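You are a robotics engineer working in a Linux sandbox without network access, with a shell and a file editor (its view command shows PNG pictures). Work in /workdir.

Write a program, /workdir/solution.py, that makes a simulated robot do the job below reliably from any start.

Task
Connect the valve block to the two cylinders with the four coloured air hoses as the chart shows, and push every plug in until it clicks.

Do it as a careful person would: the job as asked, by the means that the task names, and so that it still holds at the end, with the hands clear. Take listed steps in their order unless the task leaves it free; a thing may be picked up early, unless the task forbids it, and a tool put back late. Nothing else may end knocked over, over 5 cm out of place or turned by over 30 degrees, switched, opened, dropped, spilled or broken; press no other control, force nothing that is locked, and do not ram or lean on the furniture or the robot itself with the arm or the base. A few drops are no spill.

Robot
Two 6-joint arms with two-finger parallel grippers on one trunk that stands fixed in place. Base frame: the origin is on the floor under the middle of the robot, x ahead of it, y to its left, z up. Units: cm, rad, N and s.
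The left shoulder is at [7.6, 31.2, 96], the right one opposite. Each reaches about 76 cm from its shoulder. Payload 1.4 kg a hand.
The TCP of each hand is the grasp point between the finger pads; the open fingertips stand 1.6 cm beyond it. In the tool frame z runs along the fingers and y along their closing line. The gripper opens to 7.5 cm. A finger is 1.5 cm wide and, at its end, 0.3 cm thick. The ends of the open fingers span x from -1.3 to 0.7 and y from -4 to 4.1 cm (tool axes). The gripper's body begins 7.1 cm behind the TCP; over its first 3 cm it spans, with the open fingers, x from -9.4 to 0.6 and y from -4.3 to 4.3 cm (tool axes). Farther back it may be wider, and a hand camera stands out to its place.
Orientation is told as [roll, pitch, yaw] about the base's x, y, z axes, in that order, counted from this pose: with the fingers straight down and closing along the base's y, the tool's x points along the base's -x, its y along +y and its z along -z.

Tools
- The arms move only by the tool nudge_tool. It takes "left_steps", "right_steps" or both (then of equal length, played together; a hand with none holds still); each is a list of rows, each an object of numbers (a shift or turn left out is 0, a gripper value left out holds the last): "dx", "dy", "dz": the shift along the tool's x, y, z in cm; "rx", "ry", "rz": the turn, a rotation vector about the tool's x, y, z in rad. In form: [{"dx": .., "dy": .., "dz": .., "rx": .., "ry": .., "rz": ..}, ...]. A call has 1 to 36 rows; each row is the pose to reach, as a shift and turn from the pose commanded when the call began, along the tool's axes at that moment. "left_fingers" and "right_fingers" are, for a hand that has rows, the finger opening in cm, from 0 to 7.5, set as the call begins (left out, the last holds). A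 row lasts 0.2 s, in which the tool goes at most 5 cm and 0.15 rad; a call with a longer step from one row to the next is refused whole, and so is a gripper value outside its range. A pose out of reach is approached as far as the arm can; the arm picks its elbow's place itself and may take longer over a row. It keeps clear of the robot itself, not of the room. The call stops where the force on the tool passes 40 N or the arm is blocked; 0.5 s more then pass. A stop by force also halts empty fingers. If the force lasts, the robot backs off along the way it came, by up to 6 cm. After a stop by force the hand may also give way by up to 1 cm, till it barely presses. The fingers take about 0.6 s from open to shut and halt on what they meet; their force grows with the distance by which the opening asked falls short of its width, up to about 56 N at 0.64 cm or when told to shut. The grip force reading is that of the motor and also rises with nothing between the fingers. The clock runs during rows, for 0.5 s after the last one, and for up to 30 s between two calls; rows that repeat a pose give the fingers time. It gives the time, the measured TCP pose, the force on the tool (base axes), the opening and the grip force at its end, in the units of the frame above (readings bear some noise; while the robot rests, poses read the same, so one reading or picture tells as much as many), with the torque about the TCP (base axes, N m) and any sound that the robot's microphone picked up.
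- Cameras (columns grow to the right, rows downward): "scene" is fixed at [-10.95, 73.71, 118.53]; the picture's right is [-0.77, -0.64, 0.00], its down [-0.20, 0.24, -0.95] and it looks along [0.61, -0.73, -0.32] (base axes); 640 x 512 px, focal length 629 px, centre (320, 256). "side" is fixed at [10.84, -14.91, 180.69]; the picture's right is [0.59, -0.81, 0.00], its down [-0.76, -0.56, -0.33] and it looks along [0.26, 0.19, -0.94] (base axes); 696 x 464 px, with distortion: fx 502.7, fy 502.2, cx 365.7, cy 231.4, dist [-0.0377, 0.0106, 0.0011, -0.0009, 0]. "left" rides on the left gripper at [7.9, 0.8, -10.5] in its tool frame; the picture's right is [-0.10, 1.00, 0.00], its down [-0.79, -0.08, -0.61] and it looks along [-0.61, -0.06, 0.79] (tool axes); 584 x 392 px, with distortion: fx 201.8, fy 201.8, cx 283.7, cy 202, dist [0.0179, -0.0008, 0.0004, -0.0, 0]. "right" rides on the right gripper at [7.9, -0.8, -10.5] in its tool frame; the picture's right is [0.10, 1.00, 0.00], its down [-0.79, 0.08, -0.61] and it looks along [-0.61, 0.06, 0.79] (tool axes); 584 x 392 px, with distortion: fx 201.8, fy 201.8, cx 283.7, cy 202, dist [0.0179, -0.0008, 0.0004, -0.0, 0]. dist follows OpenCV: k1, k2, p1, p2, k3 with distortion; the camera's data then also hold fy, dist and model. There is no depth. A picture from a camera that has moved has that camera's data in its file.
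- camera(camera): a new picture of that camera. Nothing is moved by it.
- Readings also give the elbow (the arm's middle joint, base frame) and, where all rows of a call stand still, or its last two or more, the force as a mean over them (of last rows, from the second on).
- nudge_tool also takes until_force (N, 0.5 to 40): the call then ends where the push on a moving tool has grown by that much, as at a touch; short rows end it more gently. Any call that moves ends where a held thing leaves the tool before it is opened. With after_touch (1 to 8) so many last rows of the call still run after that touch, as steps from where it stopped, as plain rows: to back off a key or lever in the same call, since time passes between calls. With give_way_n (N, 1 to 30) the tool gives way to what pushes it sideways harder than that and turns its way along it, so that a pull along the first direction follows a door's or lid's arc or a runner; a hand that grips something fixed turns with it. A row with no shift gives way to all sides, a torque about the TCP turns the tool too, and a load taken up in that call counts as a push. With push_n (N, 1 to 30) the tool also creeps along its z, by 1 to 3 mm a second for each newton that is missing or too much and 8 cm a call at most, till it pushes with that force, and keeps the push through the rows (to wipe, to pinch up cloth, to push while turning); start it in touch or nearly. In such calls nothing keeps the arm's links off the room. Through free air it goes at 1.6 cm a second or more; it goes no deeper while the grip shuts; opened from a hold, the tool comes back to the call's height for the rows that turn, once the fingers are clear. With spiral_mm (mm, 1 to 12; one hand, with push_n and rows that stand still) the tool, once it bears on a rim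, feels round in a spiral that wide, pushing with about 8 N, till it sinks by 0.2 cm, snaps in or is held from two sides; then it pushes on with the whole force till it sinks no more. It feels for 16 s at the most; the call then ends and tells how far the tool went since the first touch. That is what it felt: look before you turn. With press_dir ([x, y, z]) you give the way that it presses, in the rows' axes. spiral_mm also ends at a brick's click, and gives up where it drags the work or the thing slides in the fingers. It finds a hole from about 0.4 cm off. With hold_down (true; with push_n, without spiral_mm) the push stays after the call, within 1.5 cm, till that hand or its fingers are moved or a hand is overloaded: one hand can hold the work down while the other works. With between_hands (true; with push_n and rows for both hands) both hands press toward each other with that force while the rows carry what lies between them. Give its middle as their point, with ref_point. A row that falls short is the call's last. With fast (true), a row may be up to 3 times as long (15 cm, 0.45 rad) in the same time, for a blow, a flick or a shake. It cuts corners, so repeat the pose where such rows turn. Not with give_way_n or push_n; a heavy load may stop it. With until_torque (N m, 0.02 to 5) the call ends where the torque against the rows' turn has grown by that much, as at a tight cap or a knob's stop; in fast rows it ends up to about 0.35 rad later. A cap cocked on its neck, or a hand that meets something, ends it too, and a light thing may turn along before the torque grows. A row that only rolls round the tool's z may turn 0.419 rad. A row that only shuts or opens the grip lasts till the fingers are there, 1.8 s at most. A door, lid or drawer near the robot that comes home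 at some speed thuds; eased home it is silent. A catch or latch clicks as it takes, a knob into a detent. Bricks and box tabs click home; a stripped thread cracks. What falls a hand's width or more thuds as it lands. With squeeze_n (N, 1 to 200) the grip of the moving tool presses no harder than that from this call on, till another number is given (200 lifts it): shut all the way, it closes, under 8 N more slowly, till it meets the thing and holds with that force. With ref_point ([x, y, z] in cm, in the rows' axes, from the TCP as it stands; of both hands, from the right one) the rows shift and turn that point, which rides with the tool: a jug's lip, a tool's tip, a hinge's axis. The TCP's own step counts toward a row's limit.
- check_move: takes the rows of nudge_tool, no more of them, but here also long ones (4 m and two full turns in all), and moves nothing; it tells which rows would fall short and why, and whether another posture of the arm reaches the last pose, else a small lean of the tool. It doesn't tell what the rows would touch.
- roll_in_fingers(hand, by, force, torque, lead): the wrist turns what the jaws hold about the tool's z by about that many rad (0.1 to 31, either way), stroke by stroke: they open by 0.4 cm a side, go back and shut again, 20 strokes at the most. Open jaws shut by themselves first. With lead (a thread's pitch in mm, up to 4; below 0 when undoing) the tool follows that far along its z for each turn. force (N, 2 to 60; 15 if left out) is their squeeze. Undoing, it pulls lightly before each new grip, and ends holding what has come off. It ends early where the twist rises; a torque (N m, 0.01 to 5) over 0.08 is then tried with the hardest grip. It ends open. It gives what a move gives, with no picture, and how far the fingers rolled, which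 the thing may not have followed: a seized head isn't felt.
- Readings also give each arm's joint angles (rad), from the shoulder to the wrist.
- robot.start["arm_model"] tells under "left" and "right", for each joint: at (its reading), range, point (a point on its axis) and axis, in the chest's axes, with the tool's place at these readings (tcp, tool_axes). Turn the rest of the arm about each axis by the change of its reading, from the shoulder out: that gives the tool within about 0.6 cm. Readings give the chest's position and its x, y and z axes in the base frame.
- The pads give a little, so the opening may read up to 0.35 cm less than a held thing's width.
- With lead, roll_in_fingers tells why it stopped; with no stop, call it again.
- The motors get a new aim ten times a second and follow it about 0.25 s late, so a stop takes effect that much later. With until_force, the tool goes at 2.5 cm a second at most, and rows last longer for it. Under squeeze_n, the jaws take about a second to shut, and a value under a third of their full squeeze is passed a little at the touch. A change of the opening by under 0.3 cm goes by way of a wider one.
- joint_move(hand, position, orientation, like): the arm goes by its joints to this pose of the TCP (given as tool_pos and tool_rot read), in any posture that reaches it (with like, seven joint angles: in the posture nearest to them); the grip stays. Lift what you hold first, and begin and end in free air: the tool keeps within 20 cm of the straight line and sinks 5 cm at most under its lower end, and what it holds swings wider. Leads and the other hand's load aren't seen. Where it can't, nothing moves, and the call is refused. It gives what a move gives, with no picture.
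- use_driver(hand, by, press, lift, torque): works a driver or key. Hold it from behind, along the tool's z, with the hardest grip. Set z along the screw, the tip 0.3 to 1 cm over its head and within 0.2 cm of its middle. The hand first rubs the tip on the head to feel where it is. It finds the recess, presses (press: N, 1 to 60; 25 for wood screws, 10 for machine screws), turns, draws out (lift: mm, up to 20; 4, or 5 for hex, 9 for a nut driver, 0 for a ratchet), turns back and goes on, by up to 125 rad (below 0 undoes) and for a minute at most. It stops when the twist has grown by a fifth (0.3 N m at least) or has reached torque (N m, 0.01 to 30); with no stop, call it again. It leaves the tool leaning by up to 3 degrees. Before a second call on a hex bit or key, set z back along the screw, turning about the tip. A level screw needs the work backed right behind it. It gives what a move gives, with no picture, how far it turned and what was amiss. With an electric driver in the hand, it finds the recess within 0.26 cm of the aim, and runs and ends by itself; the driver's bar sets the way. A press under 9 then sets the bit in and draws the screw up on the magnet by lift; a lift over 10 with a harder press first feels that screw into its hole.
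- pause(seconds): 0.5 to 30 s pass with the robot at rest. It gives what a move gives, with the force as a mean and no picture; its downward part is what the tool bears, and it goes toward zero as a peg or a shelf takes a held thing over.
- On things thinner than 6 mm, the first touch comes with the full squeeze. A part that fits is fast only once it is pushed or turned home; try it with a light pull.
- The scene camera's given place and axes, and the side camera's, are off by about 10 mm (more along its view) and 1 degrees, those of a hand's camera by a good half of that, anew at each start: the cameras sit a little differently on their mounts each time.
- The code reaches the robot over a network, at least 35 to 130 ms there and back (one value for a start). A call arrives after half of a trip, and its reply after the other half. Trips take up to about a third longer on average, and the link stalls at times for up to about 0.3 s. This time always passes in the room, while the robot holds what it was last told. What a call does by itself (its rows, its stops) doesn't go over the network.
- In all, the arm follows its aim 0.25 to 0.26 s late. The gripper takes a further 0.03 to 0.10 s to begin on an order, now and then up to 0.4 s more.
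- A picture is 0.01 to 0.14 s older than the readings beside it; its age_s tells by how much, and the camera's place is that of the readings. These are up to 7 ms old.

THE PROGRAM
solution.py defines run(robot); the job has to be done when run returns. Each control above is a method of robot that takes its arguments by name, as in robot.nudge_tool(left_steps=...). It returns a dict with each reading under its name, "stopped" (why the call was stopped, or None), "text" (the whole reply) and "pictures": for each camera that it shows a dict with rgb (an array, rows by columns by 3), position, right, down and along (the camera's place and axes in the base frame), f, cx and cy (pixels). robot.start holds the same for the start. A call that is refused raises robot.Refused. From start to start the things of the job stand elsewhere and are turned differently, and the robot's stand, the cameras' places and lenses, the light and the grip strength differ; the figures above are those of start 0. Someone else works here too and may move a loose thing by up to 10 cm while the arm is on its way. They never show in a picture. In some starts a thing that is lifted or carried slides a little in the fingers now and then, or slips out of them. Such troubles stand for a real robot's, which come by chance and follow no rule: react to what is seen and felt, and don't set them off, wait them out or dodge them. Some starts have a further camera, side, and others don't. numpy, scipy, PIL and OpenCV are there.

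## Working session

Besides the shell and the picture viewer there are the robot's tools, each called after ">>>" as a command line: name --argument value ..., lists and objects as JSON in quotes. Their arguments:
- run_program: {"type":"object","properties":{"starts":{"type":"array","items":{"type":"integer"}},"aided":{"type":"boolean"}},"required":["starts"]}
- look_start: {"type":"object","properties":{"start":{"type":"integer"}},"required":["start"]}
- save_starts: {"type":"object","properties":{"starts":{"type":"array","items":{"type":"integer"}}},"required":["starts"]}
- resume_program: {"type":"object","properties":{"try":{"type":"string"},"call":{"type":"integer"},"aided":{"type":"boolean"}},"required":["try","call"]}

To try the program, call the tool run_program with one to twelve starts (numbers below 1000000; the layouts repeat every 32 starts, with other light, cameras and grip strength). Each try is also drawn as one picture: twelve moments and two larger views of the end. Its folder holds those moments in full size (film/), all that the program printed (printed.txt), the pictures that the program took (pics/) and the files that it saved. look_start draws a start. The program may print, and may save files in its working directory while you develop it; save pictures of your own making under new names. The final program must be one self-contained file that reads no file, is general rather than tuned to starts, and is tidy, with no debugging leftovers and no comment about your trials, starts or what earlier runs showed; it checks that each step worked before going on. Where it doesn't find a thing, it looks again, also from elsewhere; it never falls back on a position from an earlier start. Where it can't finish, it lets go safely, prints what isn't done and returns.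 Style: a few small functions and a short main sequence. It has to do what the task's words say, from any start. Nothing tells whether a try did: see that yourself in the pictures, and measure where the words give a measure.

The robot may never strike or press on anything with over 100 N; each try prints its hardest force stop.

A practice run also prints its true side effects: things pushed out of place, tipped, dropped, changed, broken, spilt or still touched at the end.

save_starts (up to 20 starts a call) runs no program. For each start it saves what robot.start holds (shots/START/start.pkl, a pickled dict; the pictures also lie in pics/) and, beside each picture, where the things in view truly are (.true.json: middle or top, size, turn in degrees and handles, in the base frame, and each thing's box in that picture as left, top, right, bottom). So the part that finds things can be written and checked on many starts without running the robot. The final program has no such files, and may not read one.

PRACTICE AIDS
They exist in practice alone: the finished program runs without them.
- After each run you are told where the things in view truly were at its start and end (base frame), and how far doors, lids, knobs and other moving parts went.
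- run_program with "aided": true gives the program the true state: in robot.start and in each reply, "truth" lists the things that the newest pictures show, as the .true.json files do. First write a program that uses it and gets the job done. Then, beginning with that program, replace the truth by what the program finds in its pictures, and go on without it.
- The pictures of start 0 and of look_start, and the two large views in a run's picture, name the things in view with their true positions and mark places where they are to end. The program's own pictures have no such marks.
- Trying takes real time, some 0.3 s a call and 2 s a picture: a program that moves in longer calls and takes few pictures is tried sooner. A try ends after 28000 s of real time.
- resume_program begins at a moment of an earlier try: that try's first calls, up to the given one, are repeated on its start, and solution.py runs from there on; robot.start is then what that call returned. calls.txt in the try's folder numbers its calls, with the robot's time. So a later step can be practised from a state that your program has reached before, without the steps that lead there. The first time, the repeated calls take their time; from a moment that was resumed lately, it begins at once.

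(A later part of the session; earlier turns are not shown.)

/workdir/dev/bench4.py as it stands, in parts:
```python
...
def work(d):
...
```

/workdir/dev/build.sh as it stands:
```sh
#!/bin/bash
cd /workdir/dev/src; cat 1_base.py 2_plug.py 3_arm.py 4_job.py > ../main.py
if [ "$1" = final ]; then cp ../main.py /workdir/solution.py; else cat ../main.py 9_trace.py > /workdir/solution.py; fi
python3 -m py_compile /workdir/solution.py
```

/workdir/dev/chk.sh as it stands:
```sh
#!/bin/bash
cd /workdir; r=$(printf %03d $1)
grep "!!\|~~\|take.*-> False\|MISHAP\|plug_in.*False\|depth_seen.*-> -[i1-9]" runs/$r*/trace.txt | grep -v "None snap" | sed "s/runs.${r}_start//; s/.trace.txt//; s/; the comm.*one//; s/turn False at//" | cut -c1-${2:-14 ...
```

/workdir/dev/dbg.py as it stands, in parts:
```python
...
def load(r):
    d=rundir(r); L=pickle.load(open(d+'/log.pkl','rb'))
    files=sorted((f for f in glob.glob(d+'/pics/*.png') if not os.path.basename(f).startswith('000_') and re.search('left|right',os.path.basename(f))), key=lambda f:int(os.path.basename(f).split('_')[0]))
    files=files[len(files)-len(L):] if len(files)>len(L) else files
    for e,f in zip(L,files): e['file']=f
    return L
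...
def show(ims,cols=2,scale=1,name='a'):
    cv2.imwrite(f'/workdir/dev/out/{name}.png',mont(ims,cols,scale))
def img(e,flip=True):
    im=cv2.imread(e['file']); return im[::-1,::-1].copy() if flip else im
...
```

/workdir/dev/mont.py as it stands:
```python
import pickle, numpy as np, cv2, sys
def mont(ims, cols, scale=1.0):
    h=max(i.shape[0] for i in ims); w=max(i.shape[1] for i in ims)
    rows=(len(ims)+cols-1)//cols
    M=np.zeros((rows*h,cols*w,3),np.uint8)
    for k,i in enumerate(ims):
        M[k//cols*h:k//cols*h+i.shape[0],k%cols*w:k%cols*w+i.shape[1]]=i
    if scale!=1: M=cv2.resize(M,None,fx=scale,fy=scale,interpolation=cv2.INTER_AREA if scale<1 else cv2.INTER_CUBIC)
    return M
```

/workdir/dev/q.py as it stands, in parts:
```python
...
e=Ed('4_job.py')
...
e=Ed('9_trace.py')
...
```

```bash
cd /workdir/dev; ./build.sh; cp main.py keep/v11.py; awk 'length>120' main.py
```

```text
(no output)
```

>>> run_program --starts '[343,375,407,272,304,336,258,259,262,250,253,241]'

```text
start 343: the program ran to its end; ended at 716 s after 419 calls; force stops 0; side effects: none; picture: runs/052_start343/film.png
truly, at the start (base frame, cm): red air hose middle [55.3, -39.1, 74.8]; red plug middle [67.4, -35.8, 74.9], turned 21.0 degrees; red plug middle [66.9, -41.9, 74.9], turned 17.0 degrees; yellow air hose middle [55.0, 19.4, 74.9]; yellow plug middle [60.9, 16.7, 74.9], turned -168.0 degrees; yellow plug middle [62.1, 10.7, 74.9], turned 9.0 degrees; blue air hose middle [46.4, -36.6, 74.4]; blue plug middle [55.9, -28.8, 74.9], turned 23.0 degrees; blue plug middle [58.4, -34.4, 74.9], turned 26.0 degrees; green air hose middle [37.9, 46.8, 74.4]; green plug middle [49.9, 44.2, 74.9], turned -27.0 degrees; green plug middle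 [47.1, 38.7, 74.9], turned -25.0 degrees
truly, at the end (base frame, cm): red air hose middle [35.2, 6.6, 77.3]; red plug middle [46.9, 11.2, 78.5], turned -85.0 degrees; red plug middle [46.9, 4.3, 78.5], turned -71.0 degrees; yellow air hose middle [37.4, -8.2, 76.8]; yellow plug middle [46.9, 0.0, 78.5], turned -64.0 degrees; yellow plug middle [46.9, -20.8, 78.5], turned 6.0 degrees; blue air hose middle [36.2, 6.2, 77.0]; blue plug middle [46.9, 16.8, 78.5], turned -53.0 degrees; blue plug middle [46.9, -4.1, 78.5], turned 73.0 degrees; green air hose middle [35.2, -11.8, 76.7]; green plug middle [46.9, -8.3, 78.5], turned -18.0 degrees; green plug middle [46.9, -15.2, 78.5], turned -95.0 degrees
All eight plugs clicked home.
real 810 cpu 99

start 375: the program ran to its end; ended at 827 s after 455 calls; force stops 0; side effects: none; picture: runs/052_start375/film.png
truly, at the start (base frame, cm): red air hose middle [55.3, -39.1, 74.8]; red plug middle [67.4, -35.8, 74.9], turned 21.0 degrees; red plug middle [66.9, -41.9, 74.9], turned 17.0 degrees; yellow air hose middle [55.0, 19.4, 74.9]; yellow plug middle [60.9, 16.7, 74.9], turned -168.0 degrees; yellow plug middle [62.1, 10.7, 74.9], turned 9.0 degrees; blue air hose middle [46.4, -36.6, 74.4]; blue plug middle [55.9, -28.8, 74.9], turned 23.0 degrees; blue plug middle [58.4, -34.4, 74.9], turned 26.0 degrees; green air hose middle [37.9, 46.8, 74.4]; green plug middle [49.9, 44.2, 74.9], turned -27.0 degrees; green plug middle [47.1, 38.7, 74.9], turned -25.0 degrees
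truly, at the end (base frame, cm): red air hose middle [35.2, 6.7, 77.4]; red plug middle [46.9, 11.2, 78.5], turned -93.0 degrees; red plug middle [46.9, 4.3, 78.5], turned 120.0 degrees; yellow air hose middle [37.4, -8.2, 76.7]; yellow plug middle [46.9, 0.0, 78.5], turned -66.0 degrees; yellow plug middle [46.9, -20.8, 78.5], turned -40.0 degrees; blue air hose middle [36.2, 6.2, 77.0]; blue plug middle [46.9, 16.8, 78.5], turned 64.0 degrees; blue plug middle [46.9, -4.1, 78.5], turned -70.0 degrees; green air hose middle [35.2, -11.7, 76.5]; green plug middle [46.9, -8.3, 78.5], turned -20.0 degrees; green plug middle [46.8, -15.2, 78.5], turned 29.0 degrees
All eight plugs clicked home.
real 901 cpu 117

start 407: the program ran to its end; ended at 755 s after 421 calls; force stops 0; side effects: none; picture: runs/052_start407/film.png
truly, at the start (base frame, cm): red air hose middle [55.3, -39.1, 74.8]; red plug middle [67.4, -35.8, 74.9], turned 21.0 degrees; red plug middle [66.9, -41.9, 74.9], turned 17.0 degrees; yellow air hose middle [55.0, 19.4, 74.9]; yellow plug middle [60.9, 16.7, 74.9], turned -168.0 degrees; yellow plug middle [62.1, 10.7, 74.9], turned 9.0 degrees; blue air hose middle [46.4, -36.6, 74.4]; blue plug middle [55.9, -28.8, 74.9], turned 23.0 degrees; blue plug middle [58.4, -34.4, 74.9], turned 26.0 degrees; green air hose middle [37.9, 46.8, 74.4]; green plug middle [49.9, 44.2, 74.9], turned -27.0 degrees; green plug middle [47.1, 38.7, 74.9], turned -25.0 degrees
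truly, at the end (base frame, cm): red air hose middle [35.2, 6.6, 77.4]; red plug middle [46.9, 11.2, 78.5], turned -91.0 degrees; red plug middle [46.9, 4.3, 78.5], turned 79.0 degrees; yellow air hose middle [37.4, -8.1, 76.8]; yellow plug middle [46.9, 0.1, 78.5], turned -80.0 degrees; yellow plug middle [46.9, -20.8, 78.5], turned -63.0 degrees; blue air hose middle [36.2, 6.2, 77.0]; blue plug middle [46.9, 16.8, 78.5], turned -84.0 degrees; blue plug middle [46.9, -4.1, 78.5], turned 66.0 degrees; green air hose middle [35.2, -11.7, 76.6]; green plug middle [46.9, -8.3, 78.5], turned -69.0 degrees; green plug middle [46.8, -15.2, 78.5], turned -96.0 degrees
All eight plugs clicked home.
real 846 cpu 111

start 272: the program ran to its end; ended at 647 s after 368 calls; force stops 0; side effects: none; picture: runs/052_start272/film.png
truly, at the start (base frame, cm): red air hose middle [48.3, -34.4, 74.8]; red plug middle [59.0, -38.0, 75.2], turned 171.0 degrees; red plug middle [56.3, -42.9, 74.9], turned -133.0 degrees; yellow air hose middle [41.3, 22.2, 74.4]; yellow plug middle [51.9, 28.3, 74.9], turned 15.0 degrees; yellow plug middle [53.5, 22.3, 74.9], turned 18.0 degrees; blue air hose middle [45.7, -35.3, 74.9]; blue plug middle [54.6, -26.8, 74.9], turned -159.0 degrees; blue plug middle [57.3, -31.7, 74.9], turned -149.0 degrees; green air hose middle [32.2, 41.4, 74.4]; green plug middle [44.5, 42.3, 74.9], turned -10.0 degrees; green plug middle [43.3, 36.2, 74.9], turned -10.0 degrees
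truly, at the end (base frame, cm): red air hose middle [35.2, 7.7, 76.8]; red plug middle [46.9, 11.2, 78.5], turned 114.0 degrees; red plug middle [46.9, 4.3, 78.5], turned 173.0 degrees; yellow air hose middle [36.3, -10.3, 76.4]; yellow plug middle [46.9, 0.1, 78.5], turned 46.0 degrees; yellow plug middle [46.9, -20.8, 78.5], turned -13.0 degrees; blue air hose middle [36.2, 6.3, 76.7]; blue plug middle [46.9, 16.8, 78.5], turned -64.0 degrees; blue plug middle [46.9, -4.1, 78.5], turned 77.0 degrees; green air hose middle [35.2, -11.7, 76.5]; green plug middle [46.9, -8.3, 78.5], turned 31.0 degrees; green plug middle [46.9, -15.2, 78.5], turned -104.0 degrees
All eight plugs clicked home.
real 804 cpu 90

start 304: the program ran to its end; ended at 726 s after 410 calls; force stops 0; side effects: none; picture: runs/052_start304/film.png
truly, at the start (base frame, cm): red air hose middle [48.3, -34.4, 74.8]; red plug middle [59.0, -38.0, 75.2], turned 171.0 degrees; red plug middle [56.3, -42.9, 74.9], turned -133.0 degrees; yellow air hose middle [41.3, 22.2, 74.4]; yellow plug middle [51.9, 28.3, 74.9], turned 15.0 degrees; yellow plug middle [53.5, 22.3, 74.9], turned 18.0 degrees; blue air hose middle [45.7, -35.3, 74.9]; blue plug middle [54.6, -26.8, 74.9], turned -159.0 degrees; blue plug middle [57.3, -31.7, 74.9], turned -149.0 degrees; green air hose middle [32.2, 41.4, 74.4]; green plug middle [44.5, 42.3, 74.9], turned -10.0 degrees; green plug middle [43.3, 36.2, 74.9], turned -10.0 degrees
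truly, at the end (base frame, cm): red air hose middle [35.2, 7.7, 76.7]; red plug middle [46.9, 11.2, 78.5], turned -101.0 degrees; red plug middle [46.9, 4.3, 78.5], turned 36.0 degrees; yellow air hose middle [36.3, -10.4, 76.4]; yellow plug middle [46.9, 0.1, 78.5], turned -64.0 degrees; yellow plug middle [46.9, -20.8, 78.5], turned 86.0 degrees; blue air hose middle [36.2, 6.3, 76.7]; blue plug middle [46.9, 16.8, 78.5], turned -86.0 degrees; blue plug middle [46.9, -4.1, 78.5], turned 50.0 degrees; green air hose middle [35.2, -11.8, 76.5]; green plug middle [46.9, -8.3, 78.5], turned -79.0 degrees; green plug middle [46.9, -15.2, 78.5], turned 156.0 degrees
All eight plugs clicked home.
real 816 cpu 98

start 336: the program ran to its end; ended at 957 s after 549 calls; force stops 0; side effects: none; picture: runs/052_start336/film.png
truly, at the start (base frame, cm): red air hose middle [48.3, -34.4, 74.8]; red plug middle [59.0, -38.0, 75.2], turned 171.0 degrees; red plug middle [56.3, -42.9, 74.9], turned -133.0 degrees; yellow air hose middle [41.3, 22.2, 74.4]; yellow plug middle [51.9, 28.3, 74.9], turned 15.0 degrees; yellow plug middle [53.5, 22.3, 74.9], turned 18.0 degrees; blue air hose middle [45.7, -35.3, 74.9]; blue plug middle [54.6, -26.8, 74.9], turned -159.0 degrees; blue plug middle [57.3, -31.7, 74.9], turned -149.0 degrees; green air hose middle [32.2, 41.4, 74.4]; green plug middle [44.5, 42.3, 74.9], turned -10.0 degrees; green plug middle [43.3, 36.2, 74.9], turned -10.0 degrees
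truly, at the end (base frame, cm): red air hose middle [35.1, 7.8, 77.3]; red plug middle [46.9, 4.3, 78.5], turned -124.0 degrees; red plug middle [46.9, 11.2, 78.5], turned 81.0 degrees; yellow air hose middle [36.3, -10.4, 76.4]; yellow plug middle [46.9, 0.1, 78.5], turned 3.0 degrees; yellow plug middle [46.9, -20.8, 78.5], turned 88.0 degrees; blue air hose middle [36.2, 6.4, 76.9]; blue plug middle [46.9, 16.8, 78.5], turned -87.0 degrees; blue plug middle [46.9, -4.1, 78.5], turned 72.0 degrees; green air hose middle [35.2, -11.7, 76.5]; green plug middle [46.9, -8.3, 78.5], turned -11.0 degrees; green plug middle [46.9, -15.2, 78.5], turned 67.0 degrees
All eight plugs clicked home.
real 1074 cpu 112

start 258: the program ran to its end; ended at 1170 s after 720 calls; force stops 0; side effects: none; picture: runs/052_start258/film.png
truly, at the start (base frame, cm): red air hose middle [47.3, -43.6, 74.4]; red plug middle [58.6, -38.9, 74.9], turned 8.0 degrees; red plug middle [59.5, -45.1, 74.9], turned 8.0 degrees; yellow air hose middle [55.4, 20.6, 78.3]; yellow plug middle [64.1, 27.3, 74.9], turned 17.0 degrees; yellow plug middle [66.4, 21.5, 74.9], turned -36.0 degrees; blue air hose middle [34.9, -37.2, 74.4]; blue plug middle [43.5, -28.4, 74.9], turned 30.0 degrees; blue plug middle [46.7, -33.7, 74.9], turned 33.0 degrees; green air hose middle [36.6, 30.9, 74.4]; green plug middle [48.8, 32.6, 74.9], turned -7.0 degrees; green plug middle [48.1, 26.4, 74.9], turned -5.0 degrees
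truly, at the end (base frame, cm): red air hose middle [35.1, 7.6, 77.4]; red plug middle [46.9, 11.2, 78.4], turned -75.0 degrees; red plug middle [46.9, 4.3, 78.5], turned 49.0 degrees; yellow air hose middle [36.0, -11.0, 78.2]; yellow plug middle [46.6, 0.1, 78.4], turned 87.0 degrees; yellow plug middle [46.9, -20.7, 78.5], turned 88.0 degrees; blue air hose middle [36.1, 6.3, 77.3]; blue plug middle [46.9, 16.8, 78.5], turned 80.0 degrees; blue plug middle [46.9, -4.1, 78.5], turned 62.0 degrees; green air hose middle [35.0, -11.8, 77.7]; green plug middle [46.8, -8.3, 78.5], turned 71.0 degrees; green plug middle [46.9, -15.2, 78.5], turned 84.0 degrees
All eight plugs clicked home.
real 1189 cpu 162

start 259: the program ran to its end; ended at 545 s after 334 calls; force stops 0; side effects: none; picture: runs/052_start259/film.png
truly, at the start (base frame, cm): red air hose middle [57.9, -39.0, 74.9]; red plug middle [70.6, -37.5, 74.9], turned 15.0 degrees; red plug middle [68.2, -43.3, 74.9], turned -106.0 degrees; yellow air hose middle [46.3, 24.1, 74.4]; yellow plug middle [58.6, 22.0, 74.9], turned -17.0 degrees; yellow plug middle [55.7, 16.5, 74.9], turned -10.0 degrees; blue air hose middle [45.7, -37.7, 74.4]; blue plug middle [55.2, -29.9, 74.9], turned 23.0 degrees; blue plug middle [57.8, -35.6, 74.9], turned 1.0 degrees; green air hose middle [51.2, 33.3, 74.4]; green plug middle [63.3, 34.4, 74.9], turned -23.0 degrees; green plug middle [62.6, 28.2, 74.9], turned -16.0 degrees
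truly, at the end (base frame, cm): red air hose middle [35.7, -0.1, 77.7]; red plug middle [46.9, 6.2, 78.5], turned -86.0 degrees; red plug middle [46.9, -0.7, 78.5], turned -85.0 degrees; yellow air hose middle [36.3, -15.3, 76.4]; yellow plug middle [46.9, -4.9, 78.5], turned -36.0 degrees; yellow plug middle [46.9, -25.8, 78.5], turned -17.0 degrees; blue air hose middle [36.2, 1.3, 76.9]; blue plug middle [46.9, 11.8, 78.5], turned -2.0 degrees; blue plug middle [46.9, -9.1, 78.5], turned 77.0 degrees; green air hose middle [35.2, -16.7, 76.5]; green plug middle [46.9, -13.3, 78.5], turned -6.0 degrees; green plug middle [46.9, -20.2, 78.5], turned 38.0 degrees
All eight plugs clicked home.
real 607 cpu 73

start 262: the program ran to its end; ended at 553 s after 320 calls; force stops 0; side effects: none; picture: runs/052_start262/film.png
truly, at the start (base frame, cm): red air hose middle [55.2, -18.1, 75.1]; red plug middle [66.8, -15.6, 74.9], turned -176.0 degrees; red plug middle [66.9, -21.8, 74.9], turned 21.0 degrees; yellow air hose middle [44.0, 37.1, 74.4]; yellow plug middle [56.3, 38.1, 74.9], turned -10.0 degrees; yellow plug middle [55.2, 32.0, 74.9], turned -7.0 degrees; blue air hose middle [40.0, -19.0, 74.4]; blue plug middle [52.1, -17.2, 74.9], turned -4.0 degrees; blue plug middle [51.4, -23.4, 74.9], turned -3.0 degrees; green air hose middle [43.7, 47.9, 74.4]; green plug middle [55.7, 50.3, 74.9], turned -4.0 degrees; green plug middle [55.4, 44.1, 74.9], turned -2.0 degrees
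truly, at the end (base frame, cm): red air hose middle [35.4, 18.5, 77.1]; red plug middle [46.9, 21.2, 78.5], turned -91.0 degrees; red plug middle [46.9, 14.3, 78.5], turned -77.0 degrees; yellow air hose middle [36.3, -0.3, 76.4]; yellow plug middle [46.9, 10.1, 78.5], turned -48.0 degrees; yellow plug middle [46.9, -10.8, 78.5], turned 82.0 degrees; blue air hose middle [36.2, 16.3, 76.8]; blue plug middle [46.9, 26.8, 78.5], turned 57.0 degrees; blue plug middle [46.9, 5.9, 78.5], turned 48.0 degrees; green air hose middle [35.2, -1.7, 76.4]; green plug middle [46.9, 1.7, 78.5], turned -20.0 degrees; green plug middle [46.9, -5.2, 78.5], turned -41.0 degrees
All eight plugs clicked home.
real 627 cpu 73

start 250: the program ran to its end; ended at 565 s after 333 calls; force stops 0; side effects: none; picture: runs/052_start250/film.png
truly, at the start (base frame, cm): red air hose middle [46.6, -54.5, 74.4]; red plug middle [56.6, -47.5, 74.9], turned 21.0 degrees; red plug middle [58.8, -53.3, 74.9], turned 21.0 degrees; yellow air hose middle [57.4, 19.2, 74.4]; yellow plug middle [69.6, 19.3, 74.9], turned -14.0 degrees; yellow plug middle [68.1, 13.3, 74.9], turned -12.0 degrees; blue air hose middle [44.1, -41.4, 74.4]; blue plug middle [54.9, -35.7, 74.9], turned 12.0 degrees; blue plug middle [56.3, -41.7, 74.9], turned 16.0 degrees; green air hose middle [45.5, 33.3, 74.4]; green plug middle [57.7, 32.0, 74.9], turned -21.0 degrees; green plug middle [55.6, 26.2, 74.9], turned -19.0 degrees
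truly, at the end (base frame, cm): red air hose middle [35.2, -2.3, 76.6]; red plug middle [46.9, 1.2, 78.5], turned -134.0 degrees; red plug middle [46.9, -5.7, 78.5], turned 54.0 degrees; yellow air hose middle [36.3, -20.3, 76.3]; yellow plug middle [46.9, -9.9, 78.5], turned 12.0 degrees; yellow plug middle [46.9, -30.8, 78.5], turned 74.0 degrees; blue air hose middle [36.3, -3.5, 76.6]; blue plug middle [46.9, 6.8, 78.5], turned -77.0 degrees; blue plug middle [46.9, -14.1, 78.5], turned 49.0 degrees; green air hose middle [35.2, -21.7, 76.5]; green plug middle [46.9, -18.3, 78.5], turned 33.0 degrees; green plug middle [46.9, -25.2, 78.5], turned -12.0 degrees
All eight plugs clicked home.
real 631 cpu 76

start 253: the program ran to its end; ended at 520 s after 305 calls; force stops 0; side effects: none; picture: runs/052_start253/film.png
truly, at the start (base frame, cm): red air hose middle [35.1, -33.8, 74.9]; red plug middle [46.9, -31.3, 74.9], turned 177.0 degrees; red plug middle [47.1, -36.1, 74.9], turned -179.0 degrees; yellow air hose middle [47.2, 20.9, 74.4]; yellow plug middle [56.3, 27.1, 74.9], turned 42.0 degrees; yellow plug middle [59.9, 22.1, 74.9], turned -8.0 degrees; blue air hose middle [42.1, -31.9, 74.4]; blue plug middle [54.9, -32.3, 74.9], turned -3.0 degrees; green air hose middle [58.7, 33.1, 74.4]; green plug middle [70.9, 34.3, 74.9], turned -10.0 degrees; green plug middle [69.9, 28.2, 74.9], turned -8.0 degrees
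truly, at the end (base frame, cm): red air hose middle [35.2, 7.4, 77.2]; red plug middle [46.9, 4.3, 78.5], turned 88.0 degrees; red plug middle [46.9, 11.2, 78.5], turned 94.0 degrees; yellow air hose middle [36.7, -9.2, 76.5]; yellow plug middle [46.9, 0.0, 78.5], turned -56.0 degrees; yellow plug middle [46.9, -20.8, 78.5], turned 63.0 degrees; blue air hose middle [36.2, 6.4, 76.9]; blue plug middle [46.9, 16.8, 78.5], turned 75.0 degrees; blue plug middle [46.9, -4.1, 78.5], turned 61.0 degrees; green air hose middle [35.2, -11.8, 76.6]; green plug middle [46.9, -8.3, 78.5], turned -76.0 degrees; green plug middle [46.9, -15.2, 78.5], turned 121.0 degrees
All eight plugs clicked home.
real 593 cpu 74

start 241: the program ran to its end; ended at 510 s after 315 calls; force stops 0; side effects: none; picture: runs/052_start241/film.png
truly, at the start (base frame, cm): red air hose middle [42.5, -46.4, 74.4]; red plug middle [54.5, -46.2, 74.9], turned -21.0 degrees; red plug middle [53.6, -51.9, 74.9], turned -14.0 degrees; yellow air hose middle [40.0, 18.0, 74.4]; yellow plug middle [51.0, 23.5, 74.9], turned 12.0 degrees; yellow plug middle [52.3, 17.4, 74.9], turned 14.0 degrees; blue air hose middle [40.2, -33.3, 74.6]; blue plug middle [51.5, -32.1, 75.1], turned -166.0 degrees; blue plug middle [51.1, -37.2, 74.9], turned 179.0 degrees; green air hose middle [44.5, 37.9, 74.4]; green plug middle [56.8, 39.2, 74.9], turned -9.0 degrees; green plug middle [55.8, 33.0, 74.9], turned -7.0 degrees
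truly, at the end (base frame, cm): red air hose middle [35.2, 2.7, 76.9]; red plug middle [46.9, 6.2, 78.5], turned 138.0 degrees; red plug middle [46.9, -0.7, 78.5], turned 42.0 degrees; yellow air hose middle [36.3, -15.4, 76.5]; yellow plug middle [46.9, -4.9, 78.5], turned 1.0 degrees; yellow plug middle [46.9, -25.8, 78.5], turned 86.0 degrees; blue air hose middle [36.2, 1.4, 77.0]; blue plug middle [46.9, -9.1, 78.5], turned -137.0 degrees; blue plug middle [46.9, 11.8, 78.5], turned 94.0 degrees; green air hose middle [35.2, -16.8, 76.5]; green plug middle [46.9, -13.3, 78.5], turned -50.0 degrees; green plug middle [46.9, -20.2, 78.5], turned 73.0 degrees
All eight plugs clicked home.
real 568 cpu 71
```

```bash
cd /workdir; r=$(ls runs | tail -1 | cut -c1-3); dev/chk.sh $((10#$r)); grep -c shed_hose runs/${r}_*/trace.txt | grep -v ":0"; grep "bring_to_port.*False" runs/${r}_*/trace.txt | cut -c1-100
```

```text
241:154   241  plug_in  blue left A -> False 
258:154   253  plug_in  yellow right D -> False 
258:156   258    !! ['lay_down'] stopped in row 8 (right hand): the force on the tool changed by as much as was asked
258:156   258 MISHAP in lay_down
258:159   263    !! ['study'] None thud
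258:166   276  take  yellow Plan(right <-11.9 -11.6 1.09 y-63 p7> lean 0.58  -0.4,0.0 D) -> False 
258:174   289  take  yellow Plan(right <-11.9 -11.6 1.12 y-58 p2> lean 0.65  -0.5,0.0 D) -> False 
258:195   334  take  yellow Plan(right <-7.8 -11.9 1.13 y-48 p9> lean 0.65  -0.5,0.0 D) -> False 
258:203   349  take  yellow Plan(right <-7.8 -11.9 1.13 y-48 p9> lean 0.65  -0.5,0.0 D) -> False 
258:229   392  take  yellow Plan(right <-6.7 -10.4 1.15 y-42 p10> lean 0.65  -0.5,0.0 D) -> False 
258:237   406  take  yellow Plan(right <-6.8 -10.4 1.14 y-42 p10> lean 0.65  -0.5,0.0 D) -> False 
258:263   448  take  yellow Plan(right <-7.7 -10.4 1.12 y-45 p8> lean 0.65  -0.5,0.0 D) -> False 
258:271   462  take  yellow Plan(right <-7.7 -10.4 1.13 y-45 p9> lean 0.65  -0.5,0.0 D) -> False 
258:520   869  take  yellow Plan(right <-9.7 -10.2 1.09 y-54 p12> lean 0.65  -0.5,0.0 D) -> False 
258:528   881  take  yellow Plan(right <-9.7 -10.0 1.04 y-48 p6> lean 0.65  -0.5,0.0 D) -> False 
258:554   918  take  yellow Plan(right <-7.3 -10.0 1.15 y-37 p11> lean 0.65  -0.5,0.0 D) -> False 
258:562   929  take  yellow Plan(right <-7.4 -10.0 1.16 y-36 p12> lean 0.65  -0.5,0.0 D) -> False 
258:588   966  take  yellow Plan(right <-7.4 -9.9 1.15 y-36 p11> lean 0.65  -0.5,0.0 D) -> False 
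258:596   977  take  yellow Plan(right <-7.4 -9.9 1.15 y-36 p11> lean 0.65  -0.5,0.0 D) -> False 
258:622  1018  take  yellow Plan(right <-7.3 -9.8 1.10 y-35 p9> lean 0.65  -0.5,0.0 D) -> False 
258:630  1030  take  yellow Plan(right <-7.4 -9.8 1.12 y-36 p10> lean 0.65  -0.5,0.0 D) -> False 
258:656  1067  take  yellow Plan(right <-7.4 -9.8 1.13 y-35 p10> lean 0.65  -0.5,0.0 D) -> False 
258:666  1080  take  yellow Plan(right <-7.4 -9.8 1.13 y-35 p10> lean 0.65  -0.5,0.0 D) -> False 
259:117   184    !! ['swing'] stopped in row 7 (right hand): the held thing left the tool
336:173   279    !! ['carry'] stopped in row 11 (left hand): the held thing left the tool thud
336:173   279 MISHAP in bring_to_port
336:184   300    !! SHORT ['draw_out'] left h: row 19 (row 19: the arm would meet the robot's body; short by 0.7 cm and 0.0 rad)
336:209   338  plug_in  blue left A -> False 
336:385   677  plug_in  red right 1 -> False 
407: 77   138  take  yellow Plan(left <-7.1 35.6 1.35 y103 p-2> lean 0.65  -0.5,0.0 2) -> False 
runs/052_start272/trace.txt:220   384  bring_to_port  red right 1 -> False 
runs/052_start304/trace.txt:273   480  bring_to_port  red right 1 -> False 
runs/052_start336/trace.txt:276   452  bring_to_port  red right 1 -> False 
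runs/052_start375/trace.txt:318   552  bring_to_port  green left 4 -> False 
runs/052_start375/trace.txt:354   629  bring_to_port  green left 4 -> False 
runs/052_start407/trace.txt:339   599  bring_to_port  green left 4 -> False 
```

```bash
cd /workdir; awk '($1>=128 && $1<=232) || ($1>=666 && $1<=700)' runs/052_start258/trace.txt | grep -v "crowding\|study\| locate\|plan_step\|draw_out" | cut -c1-140; cd dev;  cat > t0.py <<'E'
from dbg import *
L=load((52,258))
ks=[k for k,e in enumerate(L) if 186<=e['n']<=196 or 222<=e['n']<=229]
print([(k,L[k]['n']) for k in ks])
show([img(L[k]) for k in ks[:9]],cols=3)
E
python3 t0.py
```

```text
128   209   measure_held left yellow -> pic37/20 held [ 0.19  0.01 -0.59] pitch 0.5 w 1.68
131   215   push from [-0.5  -0.04  0.28] F 5 -> False [ 1.7 -3.4 -2.7]
132   215   tip_in_port left pic38/21 2 -> [ 0.37  0.01 -0.15] 
133   220    !! ['plug_in'] None snap
133   220   push from [ 0.43  0.14 -0.04] F 22 -> True [-2.5  1.7  1.4]
133   220  plug_in  yellow left 2 -> True 
135   223  let_go left 3.10 -> None 
138   226    free_plugs  pic39/14 yellow -> [<-8.7 -9.9 0.96 y-51 p3>] 
142   236   refind pic40/13 yellow <-8.7 -9.9 0.96 y-51 p3> 1 -> <-8.7 -9.9 1.00 y-52 p4> 
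144   238   refind pic41/12 yellow <-8.7 -9.9 1.00 y-52 p4> 1 -> <-8.6 -9.9 1.03 y-52 p6> 
146   239   refind pic42/9 yellow <-8.6 -9.9 1.03 y-52 p6> 0 -> <-8.8 -9.7 1.15 y-52 p6> 
150   243   measure_held right yellow True -> pic43/10 held [-1.29 -0.08 -0.22] pitch -0.3 w 1.89
150   243  take  yellow Plan(right <-8.7 -9.9 0.96 y-51 p3> lean 0.65 turn False at -0.5,0.0 D) -> True 
152   250   carry right <-6.6 -18.7 5.72 y-180 p-38> -> None 
152   250  bring_to_port  yellow right D -> True 
154   253   measure_held right yellow -> pic44/0 held [-1.02 -0.16  0.77] pitch 21.8 w 1.76
154   253  plug_in  yellow right D -> False 
154   253   rest_place  yellow right <-0.5 0.0 0.70 y180 p-37> None -> <-7.4 -11.1 1.10 y0 p0> 
155   256   carry right <-7.9 -11.1 6.00 y180 p-37> -> None 
156   258    !! ['lay_down'] stopped in row 8 (right hand): the force on the tool changed by as much as was asked; the commanded pose now li
156   258 MISHAP in lay_down
158   261  let_go right 4.80 -> None 
161   264    free_plugs  pic45/14 yellow -> [<-11.9 -11.6 1.09 y-63 p7>] 
164   273   refind pic46/13 yellow <-11.9 -11.6 1.09 y-63 p7> 1 -> <-11.9 -12.1 1.21 y-69 p19> 
166   276   let_go right -> None 
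166   276  take  yellow Plan(right <-11.9 -11.6 1.09 y-63 p7> lean 0.58 turn False at -0.4,0.0 D) -> False 
169   280    free_plugs  pic47/14 yellow -> [<-11.9 -11.6 1.12 y-58 p2>] 
172   286   refind pic48/12 yellow <-11.9 -11.6 1.12 y-58 p2> 1 -> <-11.9 -12.1 1.21 y-69 p19> 
174   289   let_go right -> None 
174   289  take  yellow Plan(right <-11.9 -11.6 1.12 y-58 p2> lean 0.65 turn False at -0.5,0.0 D) -> False 
177   294    free_plugs  pic49/14 yellow -> [<-12.0 -11.6 1.21 y-58 p3>] 
182   307  take  yellow Plan(right <-11.2 -11.1 0.90 y-48 p0> lean 0.30 turn False at -4.6,0.0 None) -> True 
183   310   rest_place  yellow right <-4.6 0.0 0.50 y180 p-17> None -> <-7.4 -11.1 1.10 y0 p0> 
184   314   carry right <-12.0 -11.1 6.00 y180 p-17> -> None 
185   317  lay_down  yellow right <-4.6 0.0 0.50 y180 p-17> None -> None 
187   320  let_go right 4.80 -> None 
190   322    free_plugs  pic50/19 yellow -> [<-7.8 -11.9 1.13 y-48 p9>] 
193   331   refind pic51/14 yellow <-7.8 -11.9 1.13 y-48 p9> 1 -> <-7.7 -12.2 1.20 y-53 p19> 
195   334   let_go right -> None 
195   334  take  yellow Plan(right <-7.8 -11.9 1.13 y-48 p9> lean 0.65 turn False at -0.5,0.0 D) -> False 
198   338    free_plugs  pic52/15 yellow -> [<-7.8 -11.9 1.13 y-48 p9>] 
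201   346   refind pic53/14 yellow <-7.8 -11.9 1.13 y-48 p9> 1 -> <-7.7 -12.2 1.20 y-53 p19> 
203   349   let_go right -> None 
203   349  take  yellow Plan(right <-7.8 -11.9 1.13 y-48 p9> lean 0.65 turn False at -0.5,0.0 D) -> False 
206   353    free_plugs  pic54/15 yellow -> [<-7.8 -11.9 1.13 y-47 p9>] 
209   361   refind pic55/13 yellow <-7.8 -11.9 1.13 y-47 p9> 1 -> <-7.7 -12.2 1.19 y-53 p18> 
211   362   refind pic56/11 yellow <-7.7 -12.2 1.19 y-53 p18> 1 -> <-7.7 -12.3 1.26 y-52 p20> 
213   363   refind pic57/9 yellow <-7.7 -12.3 1.26 y-52 p20> 0 -> <-7.8 -12.2 1.31 y-52 p20> 
216   368  take  yellow Plan(right <-7.8 -11.9 1.13 y-47 p9> lean 0.30 turn False at -0.3,0.0 None) -> True 
217   370   rest_place  yellow right <-0.3 0.0 0.70 y180 p-17> None -> <-7.4 -11.1 1.10 y0 p0> 
218   373   carry right <-7.7 -11.1 6.00 y180 p-17> -> None 
219   376  lay_down  yellow right <-0.3 0.0 0.70 y180 p-17> None -> None 
221   379  let_go right 4.80 -> None 
224   381    free_plugs  pic58/18 yellow -> [<-6.7 -10.4 1.15 y-42 p10>] 
227   389   refind pic59/14 yellow <-6.7 -10.4 1.15 y-42 p10> 1 -> <-6.6 -10.7 1.20 y-47 p19> 
229   392   let_go right -> None 
229   392  take  yellow Plan(right <-6.7 -10.4 1.15 y-42 p10> lean 0.65 turn False at -0.5,0.0 D) -> False 
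232   396    free_plugs  pic60/19 yellow -> [<-6.8 -10.4 1.14 y-42 p10>] 
666  1080   let_go right -> None 
666  1080  take  yellow Plan(right <-7.4 -9.8 1.13 y-35 p10> lean 0.65 turn False at -0.5,0.0 D) -> False 
669  1084    free_plugs  pic173/10 yellow -> [<-7.4 -9.8 1.13 y-35 p11>] 
672  1088   refind pic174/7 yellow <-7.4 -9.8 1.13 y-35 p11> 1 -> <-7.3 -9.9 1.16 y-38 p16> 
674  1090   refind pic175/6 yellow <-7.3 -9.9 1.16 y-38 p16> 1 -> <-7.4 -9.8 1.21 y-38 p17> 
676  1091   refind pic176/5 yellow <-7.4 -9.8 1.21 y-38 p17> 0 -> <-7.3 -9.9 1.26 y-38 p17> 
679  1095  take  yellow Plan(right <-7.4 -9.8 1.13 y-35 p11> lean 0.30 turn False at -0.3,0.0 None) -> True 
680  1098   rest_place  yellow right <-0.3 0.0 0.70 y180 p-17> None -> <-7.4 -9.6 1.10 y0 p0> 
681  1101   carry right <-7.7 -9.6 6.00 y180 p-17> -> None 
682  1103  lay_down  yellow right <-0.3 0.0 0.70 y180 p-17> None -> None 
684  1106  let_go right 3.10 -> None 
684  1106 connect  yellow -> None 
684  1106 connect  blue -> None 
684  1106 connect  red -> None 
684  1106 connect  green -> None 
687  1112  depth_seen pic177/10 red 1 -> 0.00 
687  1112  depth_seen pic177/10 red B -> -0.02 
687  1112  depth_seen pic177/10 yellow 2 -> -0.27 
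687  1112  depth_seen pic177/10 green 4 -> 0.01 
687  1112  depth_seen pic177/10 green C -> 0.03 
687  1112  depth_seen pic177/10 blue 3 -> 0.02 
687  1112  depth_seen pic177/10 blue A -> 0.03 
687  1112 inspect  -> None 
691  1122    free_plugs  pic178/9 yellow -> [<-7.2 -9.8 1.13 y-34 p10>] 
694  1127   refind pic179/9 yellow <-7.2 -9.8 1.13 y-34 p10> 1 -> <-7.0 -10.0 1.20 y-36 p16> 
696  1128   refind pic180/9 yellow <-7.0 -10.0 1.20 y-36 p16> 1 -> <-7.4 -9.8 1.37 y-34 p16> 
698  1129   refind pic181/8 yellow <-7.4 -9.8 1.37 y-34 p16> 0 -> <-7.6 -9.8 1.22 y-34 p16> 
[(50, 190), (51, 193), (58, 224), (59, 227)]
```

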